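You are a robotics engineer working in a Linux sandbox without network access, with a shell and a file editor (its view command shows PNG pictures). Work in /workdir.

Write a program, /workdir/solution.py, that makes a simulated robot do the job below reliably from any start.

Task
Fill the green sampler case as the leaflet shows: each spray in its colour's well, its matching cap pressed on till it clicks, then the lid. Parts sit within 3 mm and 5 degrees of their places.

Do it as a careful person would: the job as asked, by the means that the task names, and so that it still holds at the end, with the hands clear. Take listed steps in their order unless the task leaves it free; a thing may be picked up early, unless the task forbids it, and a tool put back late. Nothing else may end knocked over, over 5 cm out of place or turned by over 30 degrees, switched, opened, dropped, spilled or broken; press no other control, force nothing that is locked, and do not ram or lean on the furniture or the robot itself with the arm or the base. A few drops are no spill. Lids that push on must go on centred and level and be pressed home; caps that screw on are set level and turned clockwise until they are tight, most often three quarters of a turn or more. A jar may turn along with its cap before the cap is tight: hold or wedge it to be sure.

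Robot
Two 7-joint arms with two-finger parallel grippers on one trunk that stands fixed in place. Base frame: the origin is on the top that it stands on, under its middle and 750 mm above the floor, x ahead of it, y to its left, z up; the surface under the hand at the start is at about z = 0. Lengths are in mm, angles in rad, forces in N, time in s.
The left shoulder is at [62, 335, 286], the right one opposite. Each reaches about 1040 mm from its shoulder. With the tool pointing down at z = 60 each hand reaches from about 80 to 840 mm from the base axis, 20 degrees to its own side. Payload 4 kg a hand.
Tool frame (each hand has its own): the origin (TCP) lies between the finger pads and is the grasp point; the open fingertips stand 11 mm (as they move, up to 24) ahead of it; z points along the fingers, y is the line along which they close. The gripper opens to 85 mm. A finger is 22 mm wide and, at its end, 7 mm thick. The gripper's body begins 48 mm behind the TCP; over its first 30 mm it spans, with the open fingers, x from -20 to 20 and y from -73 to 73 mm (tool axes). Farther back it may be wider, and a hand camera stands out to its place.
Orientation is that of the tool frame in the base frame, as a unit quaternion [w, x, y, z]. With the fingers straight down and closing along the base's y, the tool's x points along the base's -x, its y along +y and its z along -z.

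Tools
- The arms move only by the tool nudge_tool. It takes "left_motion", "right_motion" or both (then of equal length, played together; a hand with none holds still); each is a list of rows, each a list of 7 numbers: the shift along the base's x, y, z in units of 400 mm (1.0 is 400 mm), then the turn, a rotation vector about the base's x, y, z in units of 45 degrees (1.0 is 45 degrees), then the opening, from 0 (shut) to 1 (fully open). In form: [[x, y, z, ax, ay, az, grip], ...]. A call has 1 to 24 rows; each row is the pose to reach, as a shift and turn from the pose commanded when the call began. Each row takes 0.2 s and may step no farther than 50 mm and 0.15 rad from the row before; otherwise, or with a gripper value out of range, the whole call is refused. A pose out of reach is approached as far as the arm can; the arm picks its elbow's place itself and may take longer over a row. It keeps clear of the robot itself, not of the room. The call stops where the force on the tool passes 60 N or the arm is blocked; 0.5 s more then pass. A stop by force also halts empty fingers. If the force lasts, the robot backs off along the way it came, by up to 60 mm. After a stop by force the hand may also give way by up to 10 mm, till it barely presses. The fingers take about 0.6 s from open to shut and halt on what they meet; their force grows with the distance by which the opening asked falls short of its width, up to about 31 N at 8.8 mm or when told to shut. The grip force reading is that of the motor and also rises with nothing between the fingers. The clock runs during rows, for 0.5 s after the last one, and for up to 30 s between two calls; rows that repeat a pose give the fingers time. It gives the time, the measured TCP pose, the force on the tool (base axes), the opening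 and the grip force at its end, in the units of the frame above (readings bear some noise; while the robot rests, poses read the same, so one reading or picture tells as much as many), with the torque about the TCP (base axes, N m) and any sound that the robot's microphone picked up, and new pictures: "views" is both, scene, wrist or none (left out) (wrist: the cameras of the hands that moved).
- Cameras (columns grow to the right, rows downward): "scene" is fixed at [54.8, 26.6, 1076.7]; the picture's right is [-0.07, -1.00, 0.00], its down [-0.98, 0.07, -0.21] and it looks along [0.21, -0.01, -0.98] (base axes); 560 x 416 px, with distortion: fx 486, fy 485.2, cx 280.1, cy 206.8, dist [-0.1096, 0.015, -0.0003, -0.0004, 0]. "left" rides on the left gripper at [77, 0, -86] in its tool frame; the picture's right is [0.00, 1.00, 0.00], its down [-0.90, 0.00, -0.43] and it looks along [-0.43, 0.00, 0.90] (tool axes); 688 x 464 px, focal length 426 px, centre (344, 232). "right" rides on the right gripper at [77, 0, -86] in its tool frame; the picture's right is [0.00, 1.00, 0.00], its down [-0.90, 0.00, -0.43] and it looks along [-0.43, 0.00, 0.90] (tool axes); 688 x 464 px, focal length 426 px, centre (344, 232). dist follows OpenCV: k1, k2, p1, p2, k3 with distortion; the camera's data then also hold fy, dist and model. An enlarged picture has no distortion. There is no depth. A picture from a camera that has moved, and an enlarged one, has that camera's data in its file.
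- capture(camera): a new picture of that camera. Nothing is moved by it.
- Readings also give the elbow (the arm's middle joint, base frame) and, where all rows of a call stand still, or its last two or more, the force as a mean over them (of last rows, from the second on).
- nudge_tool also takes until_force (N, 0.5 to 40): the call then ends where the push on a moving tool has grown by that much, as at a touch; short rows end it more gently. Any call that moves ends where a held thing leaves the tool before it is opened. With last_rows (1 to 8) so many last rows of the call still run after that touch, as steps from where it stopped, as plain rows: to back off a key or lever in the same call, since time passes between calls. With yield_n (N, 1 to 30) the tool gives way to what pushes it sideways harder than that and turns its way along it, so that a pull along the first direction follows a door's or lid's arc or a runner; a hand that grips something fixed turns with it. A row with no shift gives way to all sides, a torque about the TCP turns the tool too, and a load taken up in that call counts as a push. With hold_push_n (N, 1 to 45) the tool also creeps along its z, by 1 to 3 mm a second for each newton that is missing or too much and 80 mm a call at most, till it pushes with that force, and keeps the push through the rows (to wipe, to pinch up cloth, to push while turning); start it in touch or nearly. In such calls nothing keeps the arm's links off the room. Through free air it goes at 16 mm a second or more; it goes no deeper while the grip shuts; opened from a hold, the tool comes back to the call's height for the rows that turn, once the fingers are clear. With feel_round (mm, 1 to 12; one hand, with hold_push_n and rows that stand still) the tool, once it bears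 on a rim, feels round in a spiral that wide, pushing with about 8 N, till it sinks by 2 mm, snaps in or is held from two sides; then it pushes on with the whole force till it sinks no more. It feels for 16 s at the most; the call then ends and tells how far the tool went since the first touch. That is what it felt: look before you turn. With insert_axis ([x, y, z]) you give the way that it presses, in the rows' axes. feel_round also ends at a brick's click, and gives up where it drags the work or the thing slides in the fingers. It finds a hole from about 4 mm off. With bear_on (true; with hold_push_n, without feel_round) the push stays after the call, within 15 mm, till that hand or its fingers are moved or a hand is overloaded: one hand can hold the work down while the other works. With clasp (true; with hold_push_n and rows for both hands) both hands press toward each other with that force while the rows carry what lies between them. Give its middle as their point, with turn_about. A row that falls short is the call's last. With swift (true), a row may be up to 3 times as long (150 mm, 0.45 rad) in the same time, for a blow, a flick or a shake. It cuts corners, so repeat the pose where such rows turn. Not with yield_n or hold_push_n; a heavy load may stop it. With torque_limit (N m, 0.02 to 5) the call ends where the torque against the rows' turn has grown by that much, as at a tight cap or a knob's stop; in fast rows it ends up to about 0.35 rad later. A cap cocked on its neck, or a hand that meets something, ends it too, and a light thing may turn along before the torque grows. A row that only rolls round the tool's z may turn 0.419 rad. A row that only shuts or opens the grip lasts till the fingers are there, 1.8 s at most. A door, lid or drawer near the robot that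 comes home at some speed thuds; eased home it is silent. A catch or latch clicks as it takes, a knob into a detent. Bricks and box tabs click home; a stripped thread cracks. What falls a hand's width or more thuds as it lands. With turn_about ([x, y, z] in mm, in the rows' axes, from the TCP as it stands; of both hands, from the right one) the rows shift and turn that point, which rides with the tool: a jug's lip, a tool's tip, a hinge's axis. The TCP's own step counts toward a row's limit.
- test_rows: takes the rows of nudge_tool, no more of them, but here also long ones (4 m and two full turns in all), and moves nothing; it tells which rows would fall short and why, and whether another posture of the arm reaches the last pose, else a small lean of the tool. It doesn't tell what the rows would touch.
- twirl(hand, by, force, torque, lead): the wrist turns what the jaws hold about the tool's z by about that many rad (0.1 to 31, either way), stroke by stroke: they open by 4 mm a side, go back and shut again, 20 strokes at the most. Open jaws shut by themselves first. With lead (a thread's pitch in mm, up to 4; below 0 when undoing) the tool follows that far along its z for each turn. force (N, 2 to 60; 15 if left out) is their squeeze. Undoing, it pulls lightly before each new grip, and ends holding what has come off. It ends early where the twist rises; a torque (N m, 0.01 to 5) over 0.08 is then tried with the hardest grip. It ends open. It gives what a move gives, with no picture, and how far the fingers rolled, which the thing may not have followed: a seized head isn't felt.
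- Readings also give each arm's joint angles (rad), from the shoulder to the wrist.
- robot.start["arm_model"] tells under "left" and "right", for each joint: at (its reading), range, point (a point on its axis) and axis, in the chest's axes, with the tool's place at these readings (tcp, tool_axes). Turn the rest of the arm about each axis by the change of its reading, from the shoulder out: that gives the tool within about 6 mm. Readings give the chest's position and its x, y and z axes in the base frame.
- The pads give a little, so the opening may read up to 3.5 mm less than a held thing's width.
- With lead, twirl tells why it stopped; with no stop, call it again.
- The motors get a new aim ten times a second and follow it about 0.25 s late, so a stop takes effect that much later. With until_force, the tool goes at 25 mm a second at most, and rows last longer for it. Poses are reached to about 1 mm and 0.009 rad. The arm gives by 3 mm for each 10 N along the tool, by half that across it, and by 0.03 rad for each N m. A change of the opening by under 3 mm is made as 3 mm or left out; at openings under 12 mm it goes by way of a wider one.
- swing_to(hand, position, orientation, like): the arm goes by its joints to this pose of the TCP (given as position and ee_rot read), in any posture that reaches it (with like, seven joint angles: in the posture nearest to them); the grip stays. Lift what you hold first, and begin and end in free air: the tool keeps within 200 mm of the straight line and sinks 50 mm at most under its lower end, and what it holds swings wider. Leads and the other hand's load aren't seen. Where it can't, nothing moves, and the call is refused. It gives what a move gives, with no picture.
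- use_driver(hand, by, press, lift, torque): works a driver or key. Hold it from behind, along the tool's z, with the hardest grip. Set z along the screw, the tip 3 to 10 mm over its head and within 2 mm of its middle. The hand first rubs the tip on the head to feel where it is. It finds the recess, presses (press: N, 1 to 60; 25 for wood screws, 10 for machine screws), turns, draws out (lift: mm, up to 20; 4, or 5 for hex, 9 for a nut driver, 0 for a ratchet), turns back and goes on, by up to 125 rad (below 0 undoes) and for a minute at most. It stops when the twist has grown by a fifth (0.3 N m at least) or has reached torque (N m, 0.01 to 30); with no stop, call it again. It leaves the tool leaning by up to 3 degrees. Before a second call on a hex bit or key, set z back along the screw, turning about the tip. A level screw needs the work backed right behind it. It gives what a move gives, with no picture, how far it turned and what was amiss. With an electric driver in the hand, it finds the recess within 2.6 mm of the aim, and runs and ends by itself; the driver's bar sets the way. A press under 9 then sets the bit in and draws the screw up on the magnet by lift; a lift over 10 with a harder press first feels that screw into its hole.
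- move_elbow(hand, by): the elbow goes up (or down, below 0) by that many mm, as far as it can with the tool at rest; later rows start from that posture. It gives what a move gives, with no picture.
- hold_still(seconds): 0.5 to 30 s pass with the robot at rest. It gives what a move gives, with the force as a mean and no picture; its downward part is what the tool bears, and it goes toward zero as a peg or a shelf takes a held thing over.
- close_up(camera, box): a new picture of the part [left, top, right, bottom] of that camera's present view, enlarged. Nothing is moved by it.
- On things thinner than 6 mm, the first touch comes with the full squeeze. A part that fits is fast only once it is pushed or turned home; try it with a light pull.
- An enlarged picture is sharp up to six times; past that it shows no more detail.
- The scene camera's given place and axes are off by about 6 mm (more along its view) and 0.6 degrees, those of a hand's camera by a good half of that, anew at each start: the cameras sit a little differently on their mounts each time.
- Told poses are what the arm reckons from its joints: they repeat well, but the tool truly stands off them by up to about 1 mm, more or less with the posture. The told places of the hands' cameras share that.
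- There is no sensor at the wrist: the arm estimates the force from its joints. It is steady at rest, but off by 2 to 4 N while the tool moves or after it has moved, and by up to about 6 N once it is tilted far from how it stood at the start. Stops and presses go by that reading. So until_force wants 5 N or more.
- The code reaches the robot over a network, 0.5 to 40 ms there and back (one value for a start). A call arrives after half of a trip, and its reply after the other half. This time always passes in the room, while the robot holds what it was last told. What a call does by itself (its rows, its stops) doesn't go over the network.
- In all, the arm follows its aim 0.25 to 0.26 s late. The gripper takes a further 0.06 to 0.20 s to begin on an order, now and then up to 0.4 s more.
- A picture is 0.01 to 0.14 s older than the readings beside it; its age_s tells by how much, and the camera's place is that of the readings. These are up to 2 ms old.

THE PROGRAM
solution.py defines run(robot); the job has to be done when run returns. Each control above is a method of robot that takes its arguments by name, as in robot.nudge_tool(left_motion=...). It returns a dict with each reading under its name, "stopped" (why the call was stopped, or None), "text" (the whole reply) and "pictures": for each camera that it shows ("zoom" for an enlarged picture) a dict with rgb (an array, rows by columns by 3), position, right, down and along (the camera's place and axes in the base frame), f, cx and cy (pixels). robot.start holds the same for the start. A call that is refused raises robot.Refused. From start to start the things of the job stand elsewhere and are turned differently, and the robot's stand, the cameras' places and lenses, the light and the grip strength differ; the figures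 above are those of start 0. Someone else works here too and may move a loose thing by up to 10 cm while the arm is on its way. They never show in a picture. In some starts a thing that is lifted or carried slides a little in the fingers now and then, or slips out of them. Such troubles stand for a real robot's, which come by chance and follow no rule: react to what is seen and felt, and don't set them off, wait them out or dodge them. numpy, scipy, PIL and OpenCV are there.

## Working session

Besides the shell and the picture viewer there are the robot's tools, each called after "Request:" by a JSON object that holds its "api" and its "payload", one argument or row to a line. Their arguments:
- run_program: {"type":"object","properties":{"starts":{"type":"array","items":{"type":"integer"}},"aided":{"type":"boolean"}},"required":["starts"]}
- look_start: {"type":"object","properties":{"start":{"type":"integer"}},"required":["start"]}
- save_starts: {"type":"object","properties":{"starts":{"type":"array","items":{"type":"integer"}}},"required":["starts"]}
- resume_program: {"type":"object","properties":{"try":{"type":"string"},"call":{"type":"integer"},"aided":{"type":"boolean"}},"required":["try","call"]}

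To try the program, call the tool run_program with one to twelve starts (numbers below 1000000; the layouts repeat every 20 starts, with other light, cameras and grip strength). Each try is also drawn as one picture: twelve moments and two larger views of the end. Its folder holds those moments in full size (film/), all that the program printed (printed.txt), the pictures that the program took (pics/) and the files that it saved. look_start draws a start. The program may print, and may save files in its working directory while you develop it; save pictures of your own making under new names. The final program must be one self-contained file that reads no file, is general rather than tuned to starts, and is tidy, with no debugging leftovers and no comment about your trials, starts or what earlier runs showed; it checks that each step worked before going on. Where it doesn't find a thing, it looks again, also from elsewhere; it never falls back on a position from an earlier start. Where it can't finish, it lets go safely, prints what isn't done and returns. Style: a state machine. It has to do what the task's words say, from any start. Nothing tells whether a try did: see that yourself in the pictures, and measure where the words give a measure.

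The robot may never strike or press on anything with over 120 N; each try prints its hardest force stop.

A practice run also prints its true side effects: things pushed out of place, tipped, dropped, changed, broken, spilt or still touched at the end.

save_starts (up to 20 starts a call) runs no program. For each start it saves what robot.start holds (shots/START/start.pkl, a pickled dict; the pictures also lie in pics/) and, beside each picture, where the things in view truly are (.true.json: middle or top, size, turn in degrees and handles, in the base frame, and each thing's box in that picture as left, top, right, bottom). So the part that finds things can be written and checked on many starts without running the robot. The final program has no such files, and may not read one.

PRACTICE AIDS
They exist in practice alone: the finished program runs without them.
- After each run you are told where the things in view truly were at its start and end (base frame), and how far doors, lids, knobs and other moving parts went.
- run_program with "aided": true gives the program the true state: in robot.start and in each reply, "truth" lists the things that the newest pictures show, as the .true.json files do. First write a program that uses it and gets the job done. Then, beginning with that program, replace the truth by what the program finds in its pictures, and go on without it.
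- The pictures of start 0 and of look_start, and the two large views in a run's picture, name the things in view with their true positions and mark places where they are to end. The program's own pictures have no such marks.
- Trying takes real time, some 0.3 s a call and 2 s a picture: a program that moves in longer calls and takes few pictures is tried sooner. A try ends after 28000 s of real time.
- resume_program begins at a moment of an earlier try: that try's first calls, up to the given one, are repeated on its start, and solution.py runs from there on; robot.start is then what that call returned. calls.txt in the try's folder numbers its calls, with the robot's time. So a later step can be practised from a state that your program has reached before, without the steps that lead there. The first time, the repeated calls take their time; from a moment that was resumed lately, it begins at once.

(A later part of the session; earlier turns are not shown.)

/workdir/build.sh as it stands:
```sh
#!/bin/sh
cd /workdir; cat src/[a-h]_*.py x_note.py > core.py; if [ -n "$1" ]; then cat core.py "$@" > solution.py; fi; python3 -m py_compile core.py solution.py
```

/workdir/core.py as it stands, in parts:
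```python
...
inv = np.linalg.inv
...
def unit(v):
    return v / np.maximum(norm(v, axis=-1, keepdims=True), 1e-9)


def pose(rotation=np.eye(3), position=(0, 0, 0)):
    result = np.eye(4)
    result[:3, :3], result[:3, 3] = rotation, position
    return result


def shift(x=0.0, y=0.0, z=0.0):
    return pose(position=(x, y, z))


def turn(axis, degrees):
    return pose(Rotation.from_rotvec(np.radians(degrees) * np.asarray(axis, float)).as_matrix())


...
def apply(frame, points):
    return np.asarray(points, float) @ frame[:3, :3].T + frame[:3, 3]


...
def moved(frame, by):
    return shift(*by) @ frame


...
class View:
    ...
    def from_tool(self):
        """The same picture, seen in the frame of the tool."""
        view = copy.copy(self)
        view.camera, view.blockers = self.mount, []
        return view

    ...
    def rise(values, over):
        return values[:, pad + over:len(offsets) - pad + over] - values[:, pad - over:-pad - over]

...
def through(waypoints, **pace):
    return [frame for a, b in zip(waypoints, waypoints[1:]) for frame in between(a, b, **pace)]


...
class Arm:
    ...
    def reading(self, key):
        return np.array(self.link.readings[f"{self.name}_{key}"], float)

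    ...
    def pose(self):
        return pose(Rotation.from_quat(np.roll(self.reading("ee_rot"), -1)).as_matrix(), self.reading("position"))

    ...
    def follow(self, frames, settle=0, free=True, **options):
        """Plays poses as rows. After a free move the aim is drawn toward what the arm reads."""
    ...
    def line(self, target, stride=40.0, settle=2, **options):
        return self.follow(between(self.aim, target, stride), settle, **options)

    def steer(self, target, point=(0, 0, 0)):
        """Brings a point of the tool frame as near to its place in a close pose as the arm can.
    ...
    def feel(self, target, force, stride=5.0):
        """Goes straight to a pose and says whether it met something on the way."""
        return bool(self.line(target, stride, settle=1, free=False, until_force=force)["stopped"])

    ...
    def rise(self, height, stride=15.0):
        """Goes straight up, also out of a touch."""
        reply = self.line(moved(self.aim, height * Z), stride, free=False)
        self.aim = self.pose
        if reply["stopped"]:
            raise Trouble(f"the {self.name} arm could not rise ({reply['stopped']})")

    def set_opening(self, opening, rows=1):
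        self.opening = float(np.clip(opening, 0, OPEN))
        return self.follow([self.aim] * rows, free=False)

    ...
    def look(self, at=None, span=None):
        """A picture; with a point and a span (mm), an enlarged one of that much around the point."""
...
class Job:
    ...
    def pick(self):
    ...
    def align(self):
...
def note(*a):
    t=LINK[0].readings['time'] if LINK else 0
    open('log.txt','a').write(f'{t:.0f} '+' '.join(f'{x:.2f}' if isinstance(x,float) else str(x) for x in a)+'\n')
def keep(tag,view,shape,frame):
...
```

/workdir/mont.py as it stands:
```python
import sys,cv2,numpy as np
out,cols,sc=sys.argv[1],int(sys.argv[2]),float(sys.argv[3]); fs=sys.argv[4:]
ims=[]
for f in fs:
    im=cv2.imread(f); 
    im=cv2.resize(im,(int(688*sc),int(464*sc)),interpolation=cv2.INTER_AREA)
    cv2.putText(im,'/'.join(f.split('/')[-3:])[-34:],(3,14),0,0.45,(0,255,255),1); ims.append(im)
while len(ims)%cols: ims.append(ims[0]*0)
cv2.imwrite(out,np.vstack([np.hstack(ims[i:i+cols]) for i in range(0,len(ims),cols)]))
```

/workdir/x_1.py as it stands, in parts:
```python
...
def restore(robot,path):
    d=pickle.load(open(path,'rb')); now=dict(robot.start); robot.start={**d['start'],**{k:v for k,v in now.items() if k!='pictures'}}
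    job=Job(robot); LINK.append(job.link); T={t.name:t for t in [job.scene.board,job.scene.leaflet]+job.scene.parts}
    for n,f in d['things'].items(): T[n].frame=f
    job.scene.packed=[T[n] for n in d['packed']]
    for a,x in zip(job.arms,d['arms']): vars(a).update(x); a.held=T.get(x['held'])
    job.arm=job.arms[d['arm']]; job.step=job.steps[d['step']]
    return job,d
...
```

```bash
cd /workdir && cat src/e_arm.py src/f_scene.py
```

```text
# --------------------------------------------------------------------------- the arms


class Trouble(Exception):
    """A step did not go as planned; the job takes stock and tries again."""


class Kinematics:
    """A shoulder-elbow-wrist model of one arm, for choosing postures and checking ways."""

    def __init__(self, model, chest, outward):
        points = np.array(model["point"] + [model["tcp"]], float)
        axes, tool = unit(np.array(model["axis"], float)), np.array(model["tool_axes"], float).T
        for i, at in enumerate(model["at"]):
            back = Rotation.from_rotvec(-at * axes[i]).as_matrix()
            points[i + 1:] = (points[i + 1:] - points[i]) @ back.T + points[i]
            axes[i + 1:], tool = axes[i + 1:] @ back.T, back @ tool
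        self.shoulder = points[1] + chest
        self.lengths = np.diff(points[[1, 3, 5, 7], 2])
        self.signs, self.tool = np.sign(axes.sum(1)), tool
        self.limits = np.array(model["range"], float)
        self.swivels = np.radians(outward * np.arange(-40, 70.1, 2.0))
        self.liked = np.radians(outward * 15)

    def forward(self, joints):
        """The elbow, the wrist and the tool's pose."""
        frame, places = shift(*self.shoulder), []
        for i, value in enumerate(np.degrees(joints * self.signs)):
            frame = frame @ turn(Y if i % 2 else Z, value)
            if i in (2, 4, 6):
                frame = frame @ shift(z=self.lengths[i // 2 - 1])
                places.append(frame[:3, 3])
        return places[0], places[1], frame @ pose(self.tool)

    @staticmethod
    def euler(m):
        first, last = np.arctan2(m[:, 1, 2], m[:, 0, 2]), np.arctan2(m[:, 2, 1], -m[:, 2, 0])
        bend = np.arccos(np.clip(m[:, 2, 2], -1, 1))
        return np.c_[first, bend, last], np.c_[first - np.copysign(np.pi, first), -bend, last - np.copysign(np.pi, last)]

    def solutions(self, target):
        """Joint angles for a pose over all elbow places, and how awkward each is."""
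        upper, fore, hand = self.lengths
        reach = target[:3, 3] - hand * target[:3, 2] - self.shoulder
        span = norm(reach)
        bend = (span ** 2 - upper ** 2 - fore ** 2) / (2 * upper * fore)
        if abs(bend) >= 1:
            return np.full((1, 7), 9.0), np.array([np.inf])
        way = reach / span
        up = unit(Z - way * way[2])
        out = (span ** 2 + upper ** 2 - fore ** 2) / (2 * span)
        elbows = out * way + np.sqrt(upper ** 2 - out ** 2) * (
            np.outer(np.cos(self.swivels), up) + np.outer(np.sin(self.swivels), np.cross(up, way)))
        z_upper, z_fore = elbows / upper, (reach - elbows) / fore
        hinge = unit(np.cross(z_upper, z_fore))
        upper_axes, fore_axes = (np.stack([np.cross(hinge, z), hinge, z], 2) for z in (z_upper, z_fore))
        wrist_axes = fore_axes.transpose(0, 2, 1) @ target[:3, :3] @ self.tool.T
        joints = np.vstack([np.c_[a, np.full(len(a), np.arccos(bend)), b]
                            for a in self.euler(upper_axes) for b in self.euler(wrist_axes)]) * self.signs
        return joints, self.awkward(joints) + np.tile(np.abs(self.swivels - self.liked), 4)

    def spare(self, joints):
        """How far each joint is from the end of the range that is used."""
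        room = np.minimum(joints - self.limits[:, 0], self.limits[:, 1] - joints)
        return room - (0.25, 0.25, 0.25, 0.08, 0.25, 0.15, 0.25)

    def awkward(self, joints):
        spare = self.spare(joints)
        cost = 4 * np.maximum(0.25 - spare, 0).sum(-1) + 3 * np.maximum(0.4 - np.abs(joints[..., 5]), 0)
        return np.where(spare.min(-1) > 0, cost, np.inf)

    def posture(self, target, near=None):
        """The most comfortable joint angles for a pose, and their cost (inf if there are none)."""
        joints, cost = self.solutions(target)
        cost = cost + 0.5 * (joints[:, 1] < 0) + 0.5 * (joints[:, 5] < 0)
        if near is not None:
            cost = cost + 0.15 * np.abs(joints - near).max(1)
        best = np.argmin(cost)
        return joints[best], cost[best]

    def trace(self, joints, frames):
        """The postures that the arm passes when it follows these poses, or None if it can't."""
        passed, least = [], np.minimum(self.spare(joints), 0) - 0.03
        for frame in frames:
            options, _ = self.solutions(frame)
            best = np.argmin(norm(options - joints, axis=1))
            if np.any(self.spare(options[best]) < least) or np.abs(options[best] - joints).max() > 0.5:
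                return None
            joints = options[best]
            passed.append(joints)
        return passed

    def link_balls(self, joints):
        elbow, wrist, _ = self.forward(joints)
        points = np.vstack([np.linspace(self.shoulder, elbow, 8)[3:], np.linspace(elbow, wrist, 7)[1:]])
        return np.c_[points, np.full(len(points), 52.0)]


def between(start, end, stride=40.0, degrees=7.0):
    """Poses in even steps after the start, up to the end."""
    way, spin = end[:3, 3] - start[:3, 3], rotvec(end[:3, :3] @ start[:3, :3].T)
    count = max(1, int(np.ceil(max(norm(way) / stride, np.degrees(norm(spin)) / degrees))))
    return [pose(Rotation.from_rotvec(spin * s).as_matrix() @ start[:3, :3], start[:3, 3] + way * s)
            for s in np.arange(1, count + 1) / count]


def through(waypoints, **pace):
    return [frame for a, b in zip(waypoints, waypoints[1:]) for frame in between(a, b, **pace)]


def raised(frame, z):
    return moved(frame, Z * max(0.0, z - frame[2, 3]))


def station(arm, x, y, z, yaw=0, pitch=0):
    """A pose to look down from, given for the left arm and mirrored for the right one."""
    return level((x, y * arm.side, z), 180 + yaw * arm.side) @ turn(Y, pitch) @ DOWN


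class Link:
    """The robot and its latest readings."""

    def __init__(self, robot):
        self.robot, self.readings = robot, dict(robot.start)

    def call(self, control, **arguments):
        try:
            reply = getattr(self.robot, control)(**arguments)
        except self.robot.Refused as refusal:
            raise Trouble(f"{control} was refused: {refusal}") from None
        self.readings.update(reply)
        return reply


class Arm:
    """One arm: its moves, its fingers and its camera."""

    def __init__(self, link, name):
        self.link, self.name = link, name
        self.side = 1 if name == "left" else -1
        start = link.robot.start
        self.model = Kinematics(start["arm_model"][name], np.array(start["chest position"]), self.side)
        self.aim, self.opening = self.pose, OPEN
        self.mount = self.told_mount = NOMINAL_MOUNT
        self.held = self.grip = None  # the thing in the fingers, and its pose in the tool frame

    def reading(self, key):
        return np.array(self.link.readings[f"{self.name}_{key}"], float)

    @property
    def pose(self):
        return pose(Rotation.from_quat(np.roll(self.reading("ee_rot"), -1)).as_matrix(), self.reading("position"))

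    @property
    def joints(self):
        return self.reading("joint angles")

    @property
    def gap(self):
        return float(self.reading("finger_gap"))

    def solids(self):
        """The arm as it stands, for the other one to keep clear of."""
        elbow, wrist, _ = self.model.forward(self.joints)
        links = [(self.model.shoulder, elbow, 104), (elbow, wrist, 104), (wrist, self.pose[:3, 3], 190)]
        return [Solid(along((a + b) / 2, b - a), (d, d, norm(b - a) + 80), True) for a, b, d in links]

    # ---- moves

    def follow(self, frames, settle=0, free=True, **options):
        """Plays poses as rows. After a free move the aim is drawn toward what the arm reads."""
        frames = list(frames) + [frames[-1]] * settle
        while frames:
            batch, frames = frames[:24], frames[24:]
            rows = [[*((f[:3, 3] - self.aim[:3, 3]) / 400), *(rotvec(f[:3, :3] @ self.aim[:3, :3].T) / (np.pi / 4)),
                     self.opening / OPEN] for f in batch]
            reply = self.link.call("nudge_tool", **{self.name + "_motion": np.array(rows).tolist()}, **options)
            self.aim = batch[-1]
            off = inv(self.aim) @ self.pose
            short = free and (norm(off[:3, 3]) > 4 or norm(rotvec(off[:3, :3])) > 0.04)
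            if reply["stopped"] or short:
                self.aim = self.pose
                if free:
                    raise Trouble(f"the {self.name} arm stopped short ({reply['stopped'] or 'out of reach'})")
                return reply
        if free and settle:
            self.aim = self.aim @ twist(0.3 * untwist(off))
        return reply

    def line(self, target, stride=40.0, settle=2, **options):
        return self.follow(between(self.aim, target, stride), settle, **options)

    def steer(self, target, point=(0, 0, 0)):
        """Brings a point of the tool frame as near to its place in a close pose as the arm can.

        The arm takes its aim in steps of 1 mm and 0.01 rad; a slight lean makes up for the rest.
        """
        for _ in range(3):
            self.aim = now = self.pose
            turns = 0.01 * (np.round(difference(now, target)[3:] / 0.01) + grid(range(-2, 3), range(-2, 3), (0,)))
            misses = apply(target, point) - now[:3, 3] - Rotation.from_rotvec(turns).apply(now[:3, :3] @ point)
            steps = np.c_[np.round(misses), turns]
            cost = norm((misses - steps[:, :3])[:, :2], axis=1) + 10 * norm(turns - difference(now, target)[3:], axis=1)
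            best = steps[np.argmin(cost + 0.08 * steps.any(1))]
            if not best.any():
                break
            self.line(nudged(now, best), stride=10, settle=1)
        self.aim = self.pose

    def feel(self, target, force, stride=5.0):
        """Goes straight to a pose and says whether it met something on the way."""
        return bool(self.line(target, stride, settle=1, free=False, until_force=force)["stopped"])

    def lower(self, depth, force, stride=2.0):
        return self.feel(moved(self.aim, -depth * Z), force, stride)

    def rise(self, height, stride=15.0):
        """Goes straight up, also out of a touch."""
        reply = self.line(moved(self.aim, height * Z), stride, free=False)
        self.aim = self.pose
        if reply["stopped"]:
            raise Trouble(f"the {self.name} arm could not rise ({reply['stopped']})")

    def set_opening(self, opening, rows=1):
        self.opening = float(np.clip(opening, 0, OPEN))
        return self.follow([self.aim] * rows, free=False)

    def swing(self, target, joints):
        reply = self.link.call("swing_to", hand=self.name, position=target[:3, 3].tolist(), like=joints.tolist(),
                               orientation=np.roll(Rotation.from_matrix(target[:3, :3]).as_quat(), 1).tolist())
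        self.aim = target
        if reply["stopped"] or norm(self.pose[:3, 3] - target[:3, 3]) > 4:
            self.aim = self.pose
            raise Trouble(f"the {self.name} arm's swing stopped short ({reply['stopped']})")

    def balls(self):
        load = [self.held.solid(self.grip).balls()] if self.held else []
        return np.vstack([hand_balls(self.gap)] + load)

    def hover(self, target, solids):
        """The lowest pose straight above the target that is well clear of the solids."""
        frames = arranged(np.arange(0, 300, 4.0)[:, None] * Z, [target])
        tight = np.flatnonzero(clearance(self.balls(), frames, solids) < 15)
        return frames[min(tight[-1] + 1, len(frames) - 1) if len(tight) else 0]

    def keeps_clear(self, frames, postures, solids, margin):
        """Whether a way keeps the margin; near its ends, as much as the ends do."""
        gaps = clearance(self.balls(), frames, solids)
        places = np.array(frames)[:, :3, 3]
        needed = np.full(len(frames), float(margin))
        for end in (0, -1):
            needed = np.minimum(needed, gaps[end] - 1 + 0.2 * norm(places - places[end], axis=1))
        links = np.array([self.model.link_balls(joints) for joints in postures[::2]])
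        rooms = np.array([(solid.distance(links[..., :3]) - links[..., 3]).min(1) for solid in solids])
        return np.all(gaps >= needed) and np.all(rooms > np.minimum(rooms[:, :1] - 8, 5))

    def straight_way(self, waypoints, solids, joints):
        """The posture at the end of a way by rows, or None if it is not free."""
        postures = self.model.trace(joints, through(waypoints, stride=25, degrees=6))
        fine = [waypoints[0]] + through(waypoints, stride=12, degrees=4)
        return postures[-1] if postures and self.keeps_clear(fine, postures, solids, 14) else None

    def travel(self, target, solids):
        """Takes the tool to a pose: by rows over the lowest free way, else by its joints."""
        start, model = self.aim, self.model
        options, costs = model.solutions(target)
        if not np.isfinite(costs.min()):
            raise Trouble(f"a pose is out of the {self.name} arm's reach")
        for height in (0, 130, 180, 240, 320):
            for way in self.routes(start, raised(start, height), raised(target, height), target):
                end = self.straight_way(way, solids, self.joints)
                if end is not None and costs[np.argmin(norm(options - end, axis=1))] < costs.min() + 0.6:
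                    return self.follow(through(way), settle=3)
        exits = self.lifts(start, self.joints, solids)
        entries = self.lifts(target, model.posture(target, self.joints)[0], solids)
        hubs = [model.posture(station(self, 380, 250, z, yaw))[0] for z in (330, 480) for yaw in (0, 100, -100)]
        for via in [[]] + [[hub] for hub in hubs]:
            for (a, at_a), (b, at_b) in sorted(itertools.product(exits, entries), key=lambda ends: ends[0][0][2, 3] + ends[1][0][2, 3]):
                legs = [self.swings(p, q, solids) for p, q in zip([at_a] + via, via + [at_b])]
                if all(legs):
                    self.line(a, settle=0)
                    for joints in sum(legs, [])[:-1]:
                        self.swing(model.forward(joints)[2], joints)
                    self.swing(b, at_b)
                    return self.line(target, settle=3)
        raise Trouble(f"the {self.name} arm finds no free way")

    @staticmethod
    def routes(start, a, b, target):
        """The way over a and b that turns the short way round, then the one that rolls the long way."""
        yield [start, a, b, target]
        spin = rotvec(b[:3, :3] @ a[:3, :3].T)
        if abs(spin[2]) > 1.5:
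            middle = pose(Rotation.from_rotvec(spin / 2).as_matrix() @ a[:3, :3], (a[:3, 3] + b[:3, 3]) / 2)
            yield [start, a, middle @ turn(Z, 180), b, target]

    def lifts(self, frame, joints, solids):
        """Poses in free air that rows reach from this one, with their postures."""
        middle = unit((380, 250 * self.side, 330) - frame[:3, 3])
        poses = [moved(frame, by) for by in (0 * Z, 40 * Z, 100 * Z, 180 * Z, 100 * middle, 200 * middle)]
        reached = [(end, self.straight_way([frame, end], solids, joints)) for end in poses
                   if clearance(self.balls(), end, solids)[0] > 40]
        return [(end, posture) for end, posture in reached if posture is not None]

    def swings(self, start, end, solids):
        """The postures at which to stop on a way by the joints; none if that way is not free."""
        postures = np.linspace(start, end, 3 + int(np.abs(end - start).max() / 0.06))
        frames = np.array([self.model.forward(joints)[2] for joints in postures])
        if clearance(self.balls(), frames, solids).min() < 35 or not self.keeps_clear(frames, postures, solids, 0):
            return []
        places = frames[:, :3, 3]
        chord = np.linspace(places[0], places[-1], len(places))
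        if norm(places - chord, axis=1).max() < 120 and places[:, 2].min() > chord[:, 2].min() - 30:
            return [end]
        halves = [self.swings(start, (start + end) / 2, solids), self.swings((start + end) / 2, end, solids)]
        return halves[0] + halves[1] if all(halves) else []

    # ---- the camera

    def calibrate(self, shots):
        """Learns the camera's place from (picture, tool pose) pairs taken with open fingers."""
        told = np.array([inv(tool) @ told_camera(picture) for picture, tool in shots])
        self.told_mount = pose(Rotation.from_matrix(told[:, :3, :3]).mean().as_matrix(), told[:, :3, 3].mean(0))
        mount = camera_mount([View(picture, self.told_mount, self.told_mount) for picture, _ in shots])
        if mount is None:
            raise Trouble(f"the {self.name} camera could not be calibrated")
        self.mount = mount

    def snap(self):
        return self.link.call("capture", camera=self.name)["pictures"][self.name]

    def view(self, picture):
        view = View(picture, self.told_mount, self.mount)
        in_tool = view.from_tool()
        for hull in hand_hulls(self.gap):
            view.hidden |= in_tool.outline(hull)
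        view.hidden = cv2.dilate(view.hidden, np.ones((3, 3), np.uint8), iterations=int(1 + view.f / 426))
        return view

    def look(self, at=None, span=None):
        """A picture; with a point and a span (mm), an enlarged one of that much around the point."""
        box = None
        if at is not None:
            camera = self.pose @ self.mount
            local = apply(inv(camera), at)
            whole = self.link.robot.start["pictures"][self.name]
            size = np.array(whole["rgb"].shape[1::-1], float)
            half = size / 2 * max(whole["f"] * span / max(local[2], 1) / size[1], 1 / 6)
            if local[2] > 30 and half[1] < size[1] / 2:
                middle = np.clip(whole["f"] * local[:2] / local[2] + size / 2, half, size - half)
                box = np.r_[middle - half, middle + half].tolist()
        return self.view(self.link.call("close_up", camera=self.name, box=box)["pictures"]["zoom"] if box else self.snap())


# --------------------------------------------------------------------------- the scene

LOOSE = Solid(shift(400, 0, 41), (800, 1400, 82))  # where a loose thing may stand unseen


class Scene:
    """All things and where they were last seen; a thing that is held or lost has no frame."""

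    def __init__(self):
        self.board, self.leaflet, self.lid, self.case, self.insert = Board(), Leaflet(), Lid(), Case(), Insert()
        self.sprays, self.caps = [Spray(mark) for mark in range(5)], [Cap(mark) for mark in range(5)]
        self.parts = [self.lid, self.case, self.insert] + self.sprays + self.caps
        self.packed = [self.case]  # the case and what it holds, which move as one

    def known(self, *but):
        return [thing for thing in [self.leaflet] + self.parts if thing.frame is not None and thing not in but]

    def ground(self):
        return [TABLE, self.board.solid()]

    def obstacles(self, *but):
        return FIXTURES + self.board.solids()[1:] + [solid for thing in self.known(*but) for solid in thing.solids()]

    def sightlines(self, thing, views):
        """The views with everything that may stand in front of a thing."""
        solids = [other.solid() for other in self.known(thing)]
        return [view.among(solid for solid in solids if solid.distance(thing.place) > 0) for view in views]

    def move(self, thing, frame):
        change = frame @ inv(thing.frame)
        for other in self.packed if thing in self.packed else [thing]:
            other.frame = change @ other.frame

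    def see(self, thing, views):
        """Measures a thing near where it was; says whether it is there."""
        frame, merit = thing.refine(thing.frame, self.sightlines(thing, views))
        note("see", thing.name, merit, difference(thing.frame, frame) * (1, 1, 1, 57.3, 57.3, 57.3))
        if merit > thing.enough:
            self.move(thing, frame)
        return merit > thing.enough

    def seek(self, thing, views):
        """Looks for a thing anywhere in the views; says whether it was found."""
        alike = [other.solid() for other in self.known(thing) if not other.round or other.mark == thing.mark]
        thing.frame, merit = thing.find([view.steep().without(alike) for view in views], self.board)
        note("seek", thing.name, merit, None if thing.frame is None else thing.place)
        return thing.frame is not None
```

```bash
cd /workdir && cat src/g_steps.py src/h_job.py x_note.py x_1.py x_3.py x_7.py
```

```text
# --------------------------------------------------------------------------- the steps


def spins(step=15):
    return [turn(Z, yaw) for yaw in range(0, 360, step)]


def from_above(z, gap, x=0.0):
    """The tool's pose in a standing thing's frame, with the fingertips at that height."""
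    return shift(x, 0, z + fingertip(gap)) @ DOWN


def slanted(thing, lean, camera_up, end):
    """The tool's pose in the frame of a round thing, leaning from its z toward its x.

    The pads reach along z as far as the given end, and stop short of the far side.
    """
    frame = turn(Y, lean) @ DOWN @ turn(Z, 180 if camera_up else 0)
    corners = apply(frame, grid((-11, 11), (0,), (fingertip(thing.size[0]),)))
    reach = corners[:, 2].min() if lean < 90 else corners[:, 2].max()
    return shift(1 - thing.size[0] / 2 - corners[:, 0].min(), 0, end - reach) @ frame


def around(thing, hold):
    """The equal holds on a round thing: from above if it lies, from all sides if it stands."""
    if thing.lies():
        return [inv(thing.frame) @ along(thing.place, thing.frame[:3, 2]) @ hold]
    return [spin @ hold for spin in spins()]


class Step:
    """Takes one thing to its place on a base."""

    spare = 20.0         # how much wider than the thing the fingers open to take it
    viewpoints = ((0, 0),)  # from where the base is looked at, along the tool's x and y
    closed = 0.0
    entry = 0.0          # how far above its goal the thing first meets the base

    def __init__(self, scene, thing, base):
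        self.scene, self.thing, self.base = scene, thing, base

    def height(self, arm, goal):
        """How far the held thing is above its goal."""
        return (arm.pose @ arm.grip)[2, 3] - goal[2, 3]


class InsertStep(Step):
    spare, closed, viewpoints, entry = 28.0, 24.0, ((15, 80),), 29.0

    def grips(self):
        return [([spin @ from_above(9.5, 43) for spin in spins(180)], 0.0)]

    def goals(self):
        return [self.base.frame @ shift(z=10) @ spin for spin in spins(180)]


class SprayStep(Step):
    entry = 26.0

    def grips(self):
        leaning = [(slanted(self.thing, lean, up, -4), lean / 30) for lean in (15, 30, 45) for up in (True, False)]
        return [(around(self.thing, hold), cost) for hold, cost in [(from_above(-4, 16), 0.0)] + leaning]

    def goals(self):
        return [self.base.seat(self.thing.mark) @ spin for spin in spins()]


class CapStep(Step):
    entry = 18.0

    def grips(self):
        return [(around(self.thing, slanted(self.thing, lean, camera_up, -10)), cost) for lean, camera_up, cost in (
            (42, True, 0.0), (35, True, 0.1), (52, True, 0.2), (62, True, 0.6), (60, False, 0.8))]

    def goals(self):
        return [self.base.crown() @ spin for spin in spins()]


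class LidStep(Step):
    spare, viewpoints, entry = 28.0, ((25, 100), (25, -100)), 17.0

    def grips(self):
        return [([spin @ from_above(13, 50) for spin in spins(180)], 0.0)]

    def goals(self):
        return [self.base.frame @ shift(z=41) @ spin for spin in spins(180)]


# --------------------------------------------------------------------------- the job


class Job:
    STATIONS = ((350, 210, 390, 0, 25), (380, 210, 310), (330, 210, 310, 55, -8))
    PARKING = (330, 470, 330)

    def __init__(self, robot):
        self.link, self.scene = Link(robot), Scene()
        self.arms = [Arm(self.link, "left"), Arm(self.link, "right")]
        scene = self.scene
        self.steps = ([InsertStep(scene, scene.insert, scene.case)]
                      + [SprayStep(scene, spray, scene.insert) for spray in scene.sprays]
                      + [CapStep(scene, cap, spray) for cap, spray in zip(scene.caps, scene.sprays)]
                      + [LidStep(scene, scene.lid, scene.insert)])
        self.step, self.arm = self.steps[0], self.arms[0]

    def other(self, arm):
        return self.arms[arm is self.arms[0]]

    def world(self, arm):
        """All that an arm keeps clear of on its way."""
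        if self.scene.leaflet.frame is None:
            solids = FIXTURES + [Solid(shift(620, 0, 135), (340, 700, 270))]
        else:
            solids = self.scene.obstacles()
        return solids + [TABLE, LOOSE] + self.other(arm).solids()

    def go(self, arm, target):
        arm.travel(target, self.world(arm))

    def engage(self, arm):
        """Makes this the working arm, with the other one out of its way."""
        idle = self.other(arm)
        if norm(idle.pose[:3, 3] - station(idle, *self.PARKING)[:3, 3]) > 10:
            self.go(idle, station(idle, *self.PARKING))
        self.arm = arm

    def survey(self):
        scene, order = self.scene, sorted(self.arms, key=lambda arm: arm.side * arm.pose[1, 3])
        shots = {arm: [(self.link.robot.start["pictures"][arm.name], arm.pose)] for arm in order}
        for arm in order:
            arm.line(raised(arm.aim, 350), settle=0)
        for place, arm in itertools.product(self.STATIONS, order):
            self.go(arm, station(arm, *place))
            shots[arm].append((arm.snap(), arm.pose))
        for arm in order:
            arm.calibrate(shots[arm])
        views = {arm: [arm.view(picture) for picture, _ in shots[arm][1:]] for arm in order}
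        overviews, everything = [views[arm][0] for arm in order], sum(views.values(), [])
        scene.board.frame, _ = scene.board.find(overviews, None)
        for arm in order:
            arm.mount = sharpen_mount(views[arm], scene.board)
        scene.board.frame, _ = scene.board.refine(scene.board.frame, everything)
        scene.leaflet.frame, _ = scene.leaflet.find(overviews, None)
        for thing in scene.parts:
            scene.seek(thing, everything)

    def rate(self, arm, frames, gap, obstacles):
        """How awkward and tight each pose is, with the way down to it (inf if it can't be taken)."""
        balls, frames = hand_balls(gap), np.array(frames)
        room = np.min([clearance(balls, shift(z=z) @ frames, obstacles) for z in (0, 8, 20, 40, 70)], 0)
        floor = clearance(hand_balls(self.step.thing.size[1]), frames, self.scene.ground())
        costs = np.where((room > 1.5) & (floor > -0.5), 3 / np.maximum(room, 1) + np.maximum(-arm.side * frames[:, 1, 3], 0) / 400, np.inf)
        for i in np.flatnonzero(np.isfinite(costs)):
            joints, cost = arm.model.posture(frames[i])
            above = arm.model.trace(joints, between(frames[i], moved(frames[i], 110 * Z)))
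            free = above and clearance(arm.model.link_balls(joints), np.eye(4), obstacles + [TABLE])[0] > 15
            costs[i] += cost if free else np.inf
        return costs

    def best_goal(self, arm, hold):
        step = self.step
        goals = step.goals()
        costs = self.rate(arm, [goal @ hold for goal in goals], step.thing.size[1] + 8, self.scene.obstacles(step.thing, step.base))
        return goals[np.argmin(costs)], costs.min()

    def plan(self):
        step, thing, options = self.step, self.step.thing, []
        for arm, (holds, cost) in itertools.product(self.arms, step.grips()):
            taking = self.rate(arm, [thing.frame @ hold for hold in holds], thing.size[1] + step.spare, self.scene.obstacles(thing))
            if np.isfinite(taking.min()):
                hold = holds[np.argmin(taking)]
                options.append((cost + taking.min() + self.best_goal(arm, hold)[1] + 0.3 * (arm is not self.arm), arm, hold))
        note("plan", thing.name, [f"{c:.1f}{a.name[0]}{angle(-h[:3,2],Z):.0f}" for c, a, h in options])
        cost, arm, hold = min(options, key=lambda option: option[0], default=(np.inf, None, None))
        return (arm, hold) if np.isfinite(cost) else None

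    def sight(self, thing):
        return self.arm.look(thing.place, thing.size.max() + 25)

    def confirm(self, thing, views):
        if not self.scene.see(thing, views):
            raise Trouble(f"the {thing.name} is not where it was")

    def check_grip(self):
        arm, thing = self.arm, self.arm.held
        view = arm.look((arm.pose @ arm.grip)[:3, 3], thing.size.max() + 15).from_tool()
        shape = lambda eye: thing.held_edges(eye, arm.gap)
        grip, share, seen = fit(shape, arm.grip, [view], (4, 0.4, 4, 0.4, 4, 0.6), (4, 2.5, 1.5, 1, 0.6, 0.4))
        note("grip", share, seen, difference(arm.grip, grip) * (1, 1, 1, 57.3, 57.3, 57.3), arm.gap)
        keep("grip", view, shape, grip)
        arm.grip = grip

    def pick(self):
        step, thing = self.step, self.step.thing
        arm, hold = self.plan()
        self.engage(arm)
        arm.opening = thing.size[1] + step.spare
        self.go(arm, arm.hover(thing.frame @ hold, self.world(arm)))
        self.confirm(thing, [self.sight(thing)])
        above = arm.hover(thing.frame @ hold, [TABLE])
        arm.line(pose((thing.frame @ hold)[:3, :3], np.r_[(thing.frame @ hold)[:2, 3], arm.aim[2, 3]]))
        if arm.feel(thing.frame @ hold, 8):
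            raise Trouble("met something")
        self.confirm(thing, [self.sight(thing)])
        arm.steer(thing.frame @ hold)
        arm.set_opening(step.closed)
        note("closed", arm.gap, arm.reading("finger_force"), arm.reading("force"))
        arm.held, arm.grip, thing.frame = thing, inv(arm.pose) @ thing.frame, None
        arm.rise(arm.hover(arm.aim, self.world(arm))[2, 3] - arm.aim[2, 3])
        self.check_grip()

    def align(self):
        step, arm, scene = self.step, self.arm, self.scene
        goal, _ = self.best_goal(arm, inv(arm.grip))
        on_base = inv(step.base.frame) @ goal
        hover = arm.hover(goal @ inv(arm.grip), self.world(arm))
        views = []
        for x, y in step.viewpoints:
            self.go(arm, arm.hover(hover @ shift(x, y), self.world(arm)))
            views.append(self.sight(step.base).among([step.thing.solid(arm.pose @ arm.grip)]))
        self.confirm(step.base, views)
        for view in views:
            keep("base", view, step.base.edges, step.base.frame)
        goal = step.base.frame @ on_base
        self.go(arm, arm.hover(goal @ inv(arm.grip), self.world(arm)))
        self.check_grip()
        return goal

    def view_from(self, thing, directions, distance=210.0):
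        """Takes a camera to one of the directions from a thing that has a free sight of it."""
        aims = [along(thing.place + distance * way, -way) @ turn(Z, roll - 90) for way in directions for roll in range(0, 360, 30)]
        free = [aim for aim in aims if not any(solid.blocks(thing.solid().corners(), aim[:3, 3]).any()
                                               for other in self.scene.known(thing) for solid in other.solids())]
        options = []
        for arm in self.arms:
            frames = [aim @ inv(arm.mount) for aim in free or aims]
            costs = self.rate(arm, frames, OPEN, self.scene.obstacles() + [LOOSE]) + 0.3 * (arm is not self.arm)
            costs += [angle(frame[:3, 2], -Z) / 40 for frame in frames]
            options.append((costs.min(), arm, frames[np.argmin(costs)]))
        cost, arm, frame = min(options, key=lambda option: option[0])
        if not np.isfinite(cost):
            raise Trouble(f"the {thing.name} can't be looked at")
        self.engage(arm)
        self.go(arm, frame)
        return self.sight(thing)

    def find_open_end(self, cap):
        axis = cap.frame[:3, 2]
        view = self.view_from(cap, [unit(Z + s * axis) for s in (1, -1)] if cap.lies() else [unit(Z + 0.3 * way) for way in circle(4)])
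        self.confirm(cap, [view])
        facing = cap.frame if cap.frame[:3, 2] @ (view.eye - cap.place) < 0 else cap.frame @ turn(X, 180)
        res = []
        for frame in (facing, facing @ turn(X, 180)):
            frame, share, n = fit(cap.edges, frame, [view], cap.slack, (1, 0.6, 0.4))
            res.append((frame, share))
        _, bore, n = fit(cap.bore_edges, res[0][0], [view], (0.2, 0.2, 0.2, 0.1, 0.1, 0.1), (0.6, 0.4))
        note("open end", cap.name, res[0][1], res[1][1], "bore", bore, n)
        keep("end", view, lambda eye: np.vstack([cap.edges(eye), cap.bore_edges(eye)]), res[0][0])
        cap.frame = res[0][0] if bore > 0.5 else res[1][0]

import pickle
np.set_printoptions(precision=2,suppress=True,linewidth=170)
LOG=[]; KEPT=[]; LINK=[]
def note(*a):
    t=LINK[0].readings['time'] if LINK else 0
    open('log.txt','a').write(f'{t:.0f} '+' '.join(f'{x:.2f}' if isinstance(x,float) else str(x) for x in a)+'\n')
def keep(tag,view,shape,frame):
    im=view.rgb[...,::-1].astype(np.uint8).copy()
    raw=cv2.imencode('.jpg',im,[1,97])[1]
    e=shape(apply(inv(frame),view.eye))
    im[view.hidden>0]=(im[view.hidden>0]*0.7+np.array([40,0,40])).astype(np.uint8)
    P=apply(frame,e[:,:3])
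    for (u,v),ok in zip(view.project(P),view.reaches(P)):
        if abs(u)<1e4 and abs(v)<1e4: cv2.circle(im,(int(round(u*16)),int(round(v*16))),10,(0,0,255) if ok else (255,128,0),-1,cv2.LINE_AA,4)
    n=f'k{len(KEPT):02d}_{tag}'; KEPT.append(n)
    cv2.imwrite(n+'.jpg',im)
    pickle.dump(dict({k:x for k,x in vars(view).items() if k not in('tints','rgb','blockers')},jpg=raw,frame=frame,blocks=[(s.frame,2*s.half,s.round) for s in view.blockers]),open(n+'.pkl','wb'))

K=np.array((1,1,1,57.3,57.3,57.3))
def save(job,name,**k):
    d=dict(things={t.name:t.frame for t in [job.scene.board,job.scene.leaflet]+job.scene.parts},packed=[t.name for t in job.scene.packed],
      arms=[dict(mount=a.mount,told_mount=a.told_mount,opening=a.opening,grip=a.grip,held=a.held and a.held.name) for a in job.arms],arm=job.arms.index(job.arm),step=job.steps.index(job.step),
      start={k:v for k,v in job.link.robot.start.items()},**k)
    pickle.dump(d,open(name+'.pkl','wb')); note('SAVED',name)
def restore(robot,path):
    d=pickle.load(open(path,'rb')); now=dict(robot.start); robot.start={**d['start'],**{k:v for k,v in now.items() if k!='pictures'}}
    job=Job(robot); LINK.append(job.link); T={t.name:t for t in [job.scene.board,job.scene.leaflet]+job.scene.parts}
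    for n,f in d['things'].items(): T[n].frame=f
    job.scene.packed=[T[n] for n in d['packed']]
    for a,x in zip(job.arms,d['arms']): vars(a).update(x); a.held=T.get(x['held'])
    job.arm=job.arms[d['arm']]; job.step=job.steps[d['step']]
    return job,d
def st(job,goal,tag):
    a=job.arm; T=a.pose@a.grip; foot=shift(z=-a.held.size[2]/2)
    txt=job.link.readings['text']; snd=[l for l in txt.split('\n') if 'ound' in l or 'click' in l]
    note(tag,'off',difference(goal@foot,T@foot)*K,'F',a.reading('force'),a.reading('ft_torque'),str(job.link.readings['stopped'])[:16],*snd)
def finish(job,goal):
    arm,step=job.arm,job.step
    job.check_grip()
    step.thing.frame=arm.pose@arm.grip; job.scene.packed.append(step.thing); arm.held=None
    arm.set_opening(step.thing.size[1]+10); arm.rise(70)
    v=job.sight(step.thing); f,m=step.thing.refine(step.thing.frame,job.scene.sightlines(step.thing,[v])); note('final',m,difference(goal,f)*K); keep('final',v,step.thing.edges,f); step.thing.frame=f
_travel=Arm.travel
def travel(self,target,solids):
    try: return _travel(self,target,solids)
    except Trouble as e:
        pickle.dump(dict(name=self.name,aim=self.aim,readings={k:v for k,v in self.link.readings.items() if k!='pictures'},target=target,solids=[(s.frame,2*s.half,s.round) for s in solids],held=self.held and self.held.name,grip=self.grip),open(f'travel{int(self.link.readings["time"])}.pkl','wb')); raise
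Arm.travel=travel
def run(robot):
    job=Job(robot); LINK.append(job.link); job.survey()
    step=job.step; job.pick(); goal=job.align(); arm=job.arm
    pivot=shift(85.4,0,-23)
    def at(dx,h,tilt): return goal@shift(dx,0,h)@pivot@turn(Y,tilt)@inv(pivot)@inv(arm.grip)
    arm.feel(at(-3,35,3),8); st(job,goal,'above'); job.check_grip()
    arm.feel(at(-3,25,3),6,2); st(job,goal,'dipped')
    arm.feel(at(1.5,25,3),8,1.5); st(job,goal,'pushed')
    arm.follow(between(arm.aim,at(3,25,0),1,0.5),1,free=False,until_force=8); st(job,goal,'level')
    arm.lower(30,10,2.5); st(job,goal,'down')
    if step.height(arm,goal)>5: return
    finish(job,goal)
    for step in job.steps[1:6]:
        job.step=step; job.pick(); goal=job.align(); arm=job.arm
        t=moved(goal,(step.entry+4)*Z)@inv(arm.grip)
        arm.feel(t,8); job.check_grip(); t=moved(goal,(step.entry+4)*Z)@inv(arm.grip); arm.steer(t,apply(arm.grip,-35*Z)); st(job,goal,'exact')
        arm.lower(10,6,1.5); st(job,goal,'entered')
        if job.step.height(arm,goal)>step.entry-4: return
        arm.lower(step.entry,7,2.5); st(job,goal,'down')
        finish(job,goal)
    save(job,'sprays')
def run(robot):
    job,d=restore(robot,'/workdir/runs/017_start0/ends.pkl')
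    def cg():
        a=job.arm; keep('grip',a.look((a.pose@a.grip)[:3,3],37).from_tool(),a.held.edges,a.grip); note('gap',a.gap)
    job.check_grip=cg
    step=job.step=job.steps[10]; job.pick(); goal=job.align(); arm=job.arm
    t=moved(goal,(step.entry+5)*Z)@inv(arm.grip); arm.feel(t,8)
    u=unit((arm.pose[:3,2])*(1,1,0)); w=np.cross(Z,u); note('u',u)
    R=goal[:3,:3]; rim=apply(goal,-11*Z); rng=np.random.default_rng(1)
    def at(du,dw,h,tilt): return pose((turn(w,tilt)@pose(R))[:3,:3],rim+du*u+dw*w+h*Z)@shift(z=11)@inv(arm.grip)
    def state(tag,hit):
        off=apply(arm.pose@arm.grip,-11*Z)-rim
        note(tag,'got',off@u,off@w,'h',off[2],hit,arm.reading('force'),arm.gap); return off[2]
    for k in range(20):
        s=(1,-1)[k%2]; p=(1.5,3)[k//2%2]; eu,ew=0.4+rng.uniform(-.7,.7),rng.uniform(-.4,.4)
        if k%4==0:
            arm.line(at(0,0,24,0)); v=arm.look(step.base.place+15*Z,50); job.confirm(step.base,[v.among([step.thing.solid(arm.pose@arm.grip)])]); rim=apply(step.base.crown(),-11*Z)
        arm.line(at(eu,ew,21,10*s)); arm.steer(at(eu,ew,21,10*s),apply(arm.grip,-11*Z))
        path=through([arm.aim,at(eu,ew,15,10*s),at(eu+s*p,ew,12,10*s),at(eu+s*p,ew,5.5,10*s)],stride=1.2)
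        hit=bool(arm.follow(path,1,free=False,until_force=5)['stopped'])
        h=state(f'{k} s{s} p{p} e {eu:.1f} {ew:.1f}',hit)
        if k<8: keep('end',arm.look(goal[:3,3],60),step.thing.edges,arm.pose@arm.grip)
        if arm.gap<10: break
        arm.follow(through([arm.aim,at(eu+s*p,ew,12,10*s),at(eu,ew,15,10*s),at(eu,ew,22,10*s)],stride=3),1,free=False); arm.aim=arm.pose
    for k in range(3):
        eu,ew=0.4+rng.uniform(-.7,.7),rng.uniform(-.4,.4)
        arm.line(at(eu,ew,21,0)); hit=arm.feel(at(eu,ew,6,0),5,1.5); state('pre',hit)
        r=arm.follow([arm.aim]*3,free=False,hold_push_n=8,feel_round=3,insert_axis=[0,0,-1]); print(r['text'][:500]); state('felt',r['stopped'])
        keep('felt',arm.look(goal[:3,3],60),step.thing.edges,arm.pose@arm.grip)
        arm.aim=arm.pose; arm.rise(22-state('x',0),5)
```

View /workdir/my/m.png

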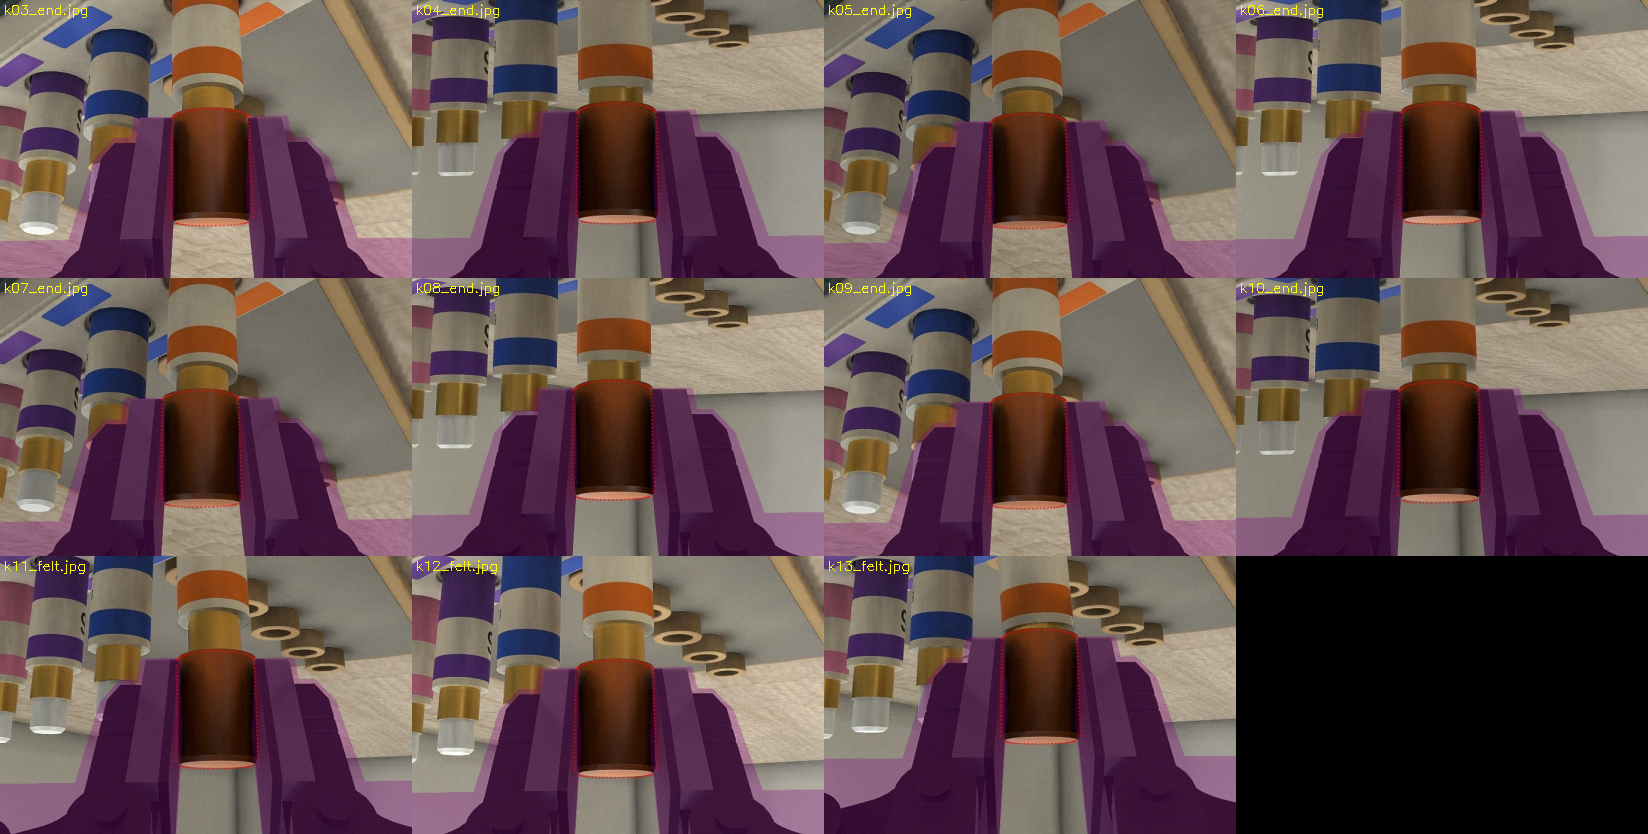

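```bash
cd /workdir && cat > x_8.py <<'EOF'
def run(robot):
    job,d=restore(robot,'/workdir/runs/017_start0/ends.pkl')
    def cg():
        a=job.arm; keep('grip',a.look((a.pose@a.grip)[:3,3],37).from_tool(),a.held.edges,a.grip); note('gap',a.gap)
    job.check_grip=cg
    for i in (10,9,8):
        step=job.step=job.steps[i]; job.pick(); goal=job.align(); arm=job.arm
        t=moved(goal,(step.entry+5)*Z)@inv(arm.grip); arm.feel(t,8)
        u=unit((arm.pose[:3,2])*(1,1,0)); w=np.cross(Z,u); note('u',u)
        R=goal[:3,:3]; rim=apply(goal,-11*Z)
        def at(du,dw,h,tilt): return pose((turn(w,tilt)@pose(R))[:3,:3],rim+du*u+dw*w+h*Z)@shift(z=11)@inv(arm.grip)
        def state(tag,hit):
            off=apply(arm.pose@arm.grip,-11*Z)-rim
            txt=job.link.readings['text']; snd=[l for l in txt.split('\n') if 'ound' in l or 'click' in l]
            note(tag,'got',off@u,off@w,'h',off[2],hit,arm.reading('force'),arm.gap,*snd); return off[2]
        arm.line(at(0,0,21,10)); arm.steer(at(0,0,21,10),apply(arm.grip,-11*Z)); state('above',0)
        path=through([arm.aim,at(0,0,15,10),at(2.5,0,12,10),at(2.5,0,6,10)],stride=1.2)
        state('in',arm.follow(path,1,free=False,until_force=6)['stopped'])
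        state('straight',arm.follow(through([arm.aim,at(0,0,5,0)],stride=1,degrees=2),1,free=False,until_force=8)['stopped'])
        keep('end',arm.look(goal[:3,3],60),step.thing.edges,arm.pose@arm.grip)
        for k in range(14):
            r=arm.follow([moved(arm.aim,-2*Z)],2,free=False); h=state('push',r['stopped'])
            if k%3==2: keep('end',arm.look(goal[:3,3],60),step.thing.edges,arm.pose@arm.grip)
            if 'click' in r['text']: print(r['text']); break
            if arm.reading('force')[2]>35: break
        keep('end',arm.look(goal[:3,3],60),step.thing.edges,arm.pose@arm.grip)
        arm.line(at(0,0,-1,0),3,free=False); state('relaxed',0)
        step.thing.frame=goal; job.scene.packed.append(step.thing); arm.held=None
        arm.set_opening(27); keep('open',arm.look(goal[:3,3],60),step.thing.edges,goal); arm.rise(70)
EOF
./build.sh x_1.py x_8.py
```

```text
(no output)
```

Request:
{"api": "resume_program", "payload": {
  "try": "017_start0",
  "call": 182
}}

```text
start 0: the program crashed; ended at 426 s after 57 calls; force stops 0; side effects: ds cap3 is still touched; picture: runs/025_start0/film.png
truly, at the start (base frame, mm): sampler case middle [284.0, 73.0, 25.0], turned -162.0 degrees; foam insert middle [469.0, 359.0, 32.0], turned -129.0 degrees; sampler lid middle [417.0, -188.0, 44.0], turned -90.0 degrees; yellow sample spray middle [275.0, 202.0, 44.0], turned -90.0 degrees; pink sample spray middle [274.0, 346.0, 44.0], turned -90.0 degrees; purple sample spray middle [275.0, 154.0, 44.0], turned -90.0 degrees; blue sample spray middle [274.0, 298.0, 44.0], turned -90.0 degrees; orange sample spray middle [275.0, 250.0, 44.0], turned -90.0 degrees; yellow spray cap middle [361.0, -80.0, 18.0], turned -169.0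 degrees; pink spray cap middle [226.0, -283.0, 18.0], turned 167.0 degrees; purple spray cap middle [175.0, -137.0, 8.0], turned -166.0 degrees; blue spray cap middle [364.0, -289.0, 18.0], turned -174.0 degrees; orange spray cap middle [177.0, -55.0, 9.0], turned 172.0 degrees; sampler leaflet middle [622.0, 0.0, 133.0], turned -87.0 degrees; sampler kit board middle [333.0, 46.0, 11.0], turned -90.0 degrees
truly, at the end (base frame, mm): sampler case middle [280.0, 71.0, 25.0], turned -162.0 degrees; foam insert middle [279.0, 71.0, 35.0], turned -162.0 degrees; sampler lid middle [417.0, -188.0, 44.0], turned -90.0 degrees; pink sample spray middle [309.0, 81.0, 67.0], turned 75.0 degrees; purple sample spray middle [279.0, 71.0, 67.0], turned -158.0 degrees; blue sample spray middle [249.0, 61.0, 67.0], turned 105.0 degrees; orange sample spray middle [218.0, 51.0, 67.0], turned 157.0 degrees; yellow spray cap middle [359.0, -80.0, 17.0], turned -170.0 degrees; purple spray cap middle [175.0, -137.0, 8.0], turned -166.0 degrees; blue spray cap middle [251.0, 62.0, 130.0], turned 34.0 degrees; orange spray cap middle [218.0, 51.0, 95.0], turned -97.0 degrees; sampler kit board middle [333.0, 46.0, 11.0], turned -90.0 degrees; sampler leaflet middle [622.0, 0.0, 133.0], turned -87.0 degrees
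Traceback (most recent call last):
  File "solution.py", line 1522, in run
    step=job.step=job.steps[i]; job.pick(); goal=job.align(); arm=job.arm
                                                 ~~~~~~~~~^^
  File "solution.py", line 1428, in align
    self.confirm(step.base, views)
    ~~~~~~~~~~~~^^^^^^^^^^^^^^^^^^
  File "solution.py", line 1389, in confirm
    raise Trouble(f"the {thing.name} is not where it was")
<run_path>.Trouble: the blue spray is not where it was
```

```bash
cd /workdir && cat runs/025_start0/log.txt; cat runs/025_start0/printed.txt | head -20; python3 mont.py my/m.png 4 0.6 runs/025_start0/k*.jpg
```

```text
332 plan orange cap ['0.6l42', '0.7l35', '0.8l52', 'infl62', '2.3l60', '1.1r42', '1.2r35', 'infr52', 'infr62', 'infr60']
346 see orange cap 1.53 [-0.36 -0.09 -0.09  0.    0.    0.03]
353 see orange cap 1.46 [ 0.08  0.11 -0.28  0.    0.01  0.14]
354 closed 16.80 31.0 [ 0.5 -0.7  1.2]
356 gap 16.80
362 see orange spray 1.49 [ 0.09  0.65  0.84  0.33 -0.04  0.05]
363 gap 16.80
365 u [ 0.45  0.89 -0.  ]
369 above got 0.04 -0.32 h 21.14 0 [0.1 0.4 2.1] 16.80
373 in got 2.52 0.26 h 5.45 None [-1.5  0.9  2.3] 16.80
375 straight got 0.47 0.15 h 4.96 None [-2.1  0.5  3.5] 16.80
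376 push got 0.42 0.19 h 2.83 None [-1.7  0.7  3.9] 16.80
378 push got 0.41 0.25 h 1.35 None [-2.3  0.8  4.7] 16.80
379 push got 0.15 0.10 h 0.06 None [-1.9  1.   6.1] 16.80
380 push got -0.20 0.15 h -1.94 None [-1.7  1.3  7.4] 16.80
381 push got -0.00 -0.10 h -3.39 None [-1.2  1.4  9. ] 16.80
382 push got 0.40 -0.01 h -4.19 None [-1.1  1.4 11. ] 16.80
383 push got 0.01 0.41 h -5.36 None [-0.7  1.  13.8] 16.80
384 push got -0.07 -0.46 h -6.12 None [-1.6  1.5 16.8] 16.80
386 push got -0.09 -0.58 h -1.51 None [-2.   2.  32.2] 16.80
387 push got 0.21 -0.49 h -1.83 None [-1.9  2.2 34.5] 16.80
388 push got 0.31 -0.63 h -2.99 None [-2.4  1.8 36.4] 16.80
390 relaxed got 0.42 0.01 h -1.04 0 [-0.7  1.2  1.9] 16.80
393 plan blue cap ['1.7r42', '1.8r35', 'infr52', 'infr62', 'infr60']
409 see blue cap 1.51 [-0.72  1.15 -0.07 -0.03 -0.   -0.1 ]
414 see blue cap 1.24 [ 0.39 -0.29 -0.17 -0.05 -0.    0.95]
418 closed 16.40 30.8 [-1.5 -0.3 -0.5]
420 gap 16.40
426 see blue spray 0.69 [-0.66 -0.96  0.71 -0.11  0.06 -0.  ]
Traceback (most recent call last):
  File "solution.py", line 1522, in run
    step=job.step=job.steps[i]; job.pick(); goal=job.align(); arm=job.arm
                                                 ~~~~~~~~~^^
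  File "solution.py", line 1428, in align
    self.confirm(step.base, views)
    ~~~~~~~~~~~~^^^^^^^^^^^^^^^^^^
  File "solution.py", line 1389, in confirm
    raise Trouble(f"the {thing.name} is not where it was")
<run_path>.Trouble: the blue spray is not where it was
```

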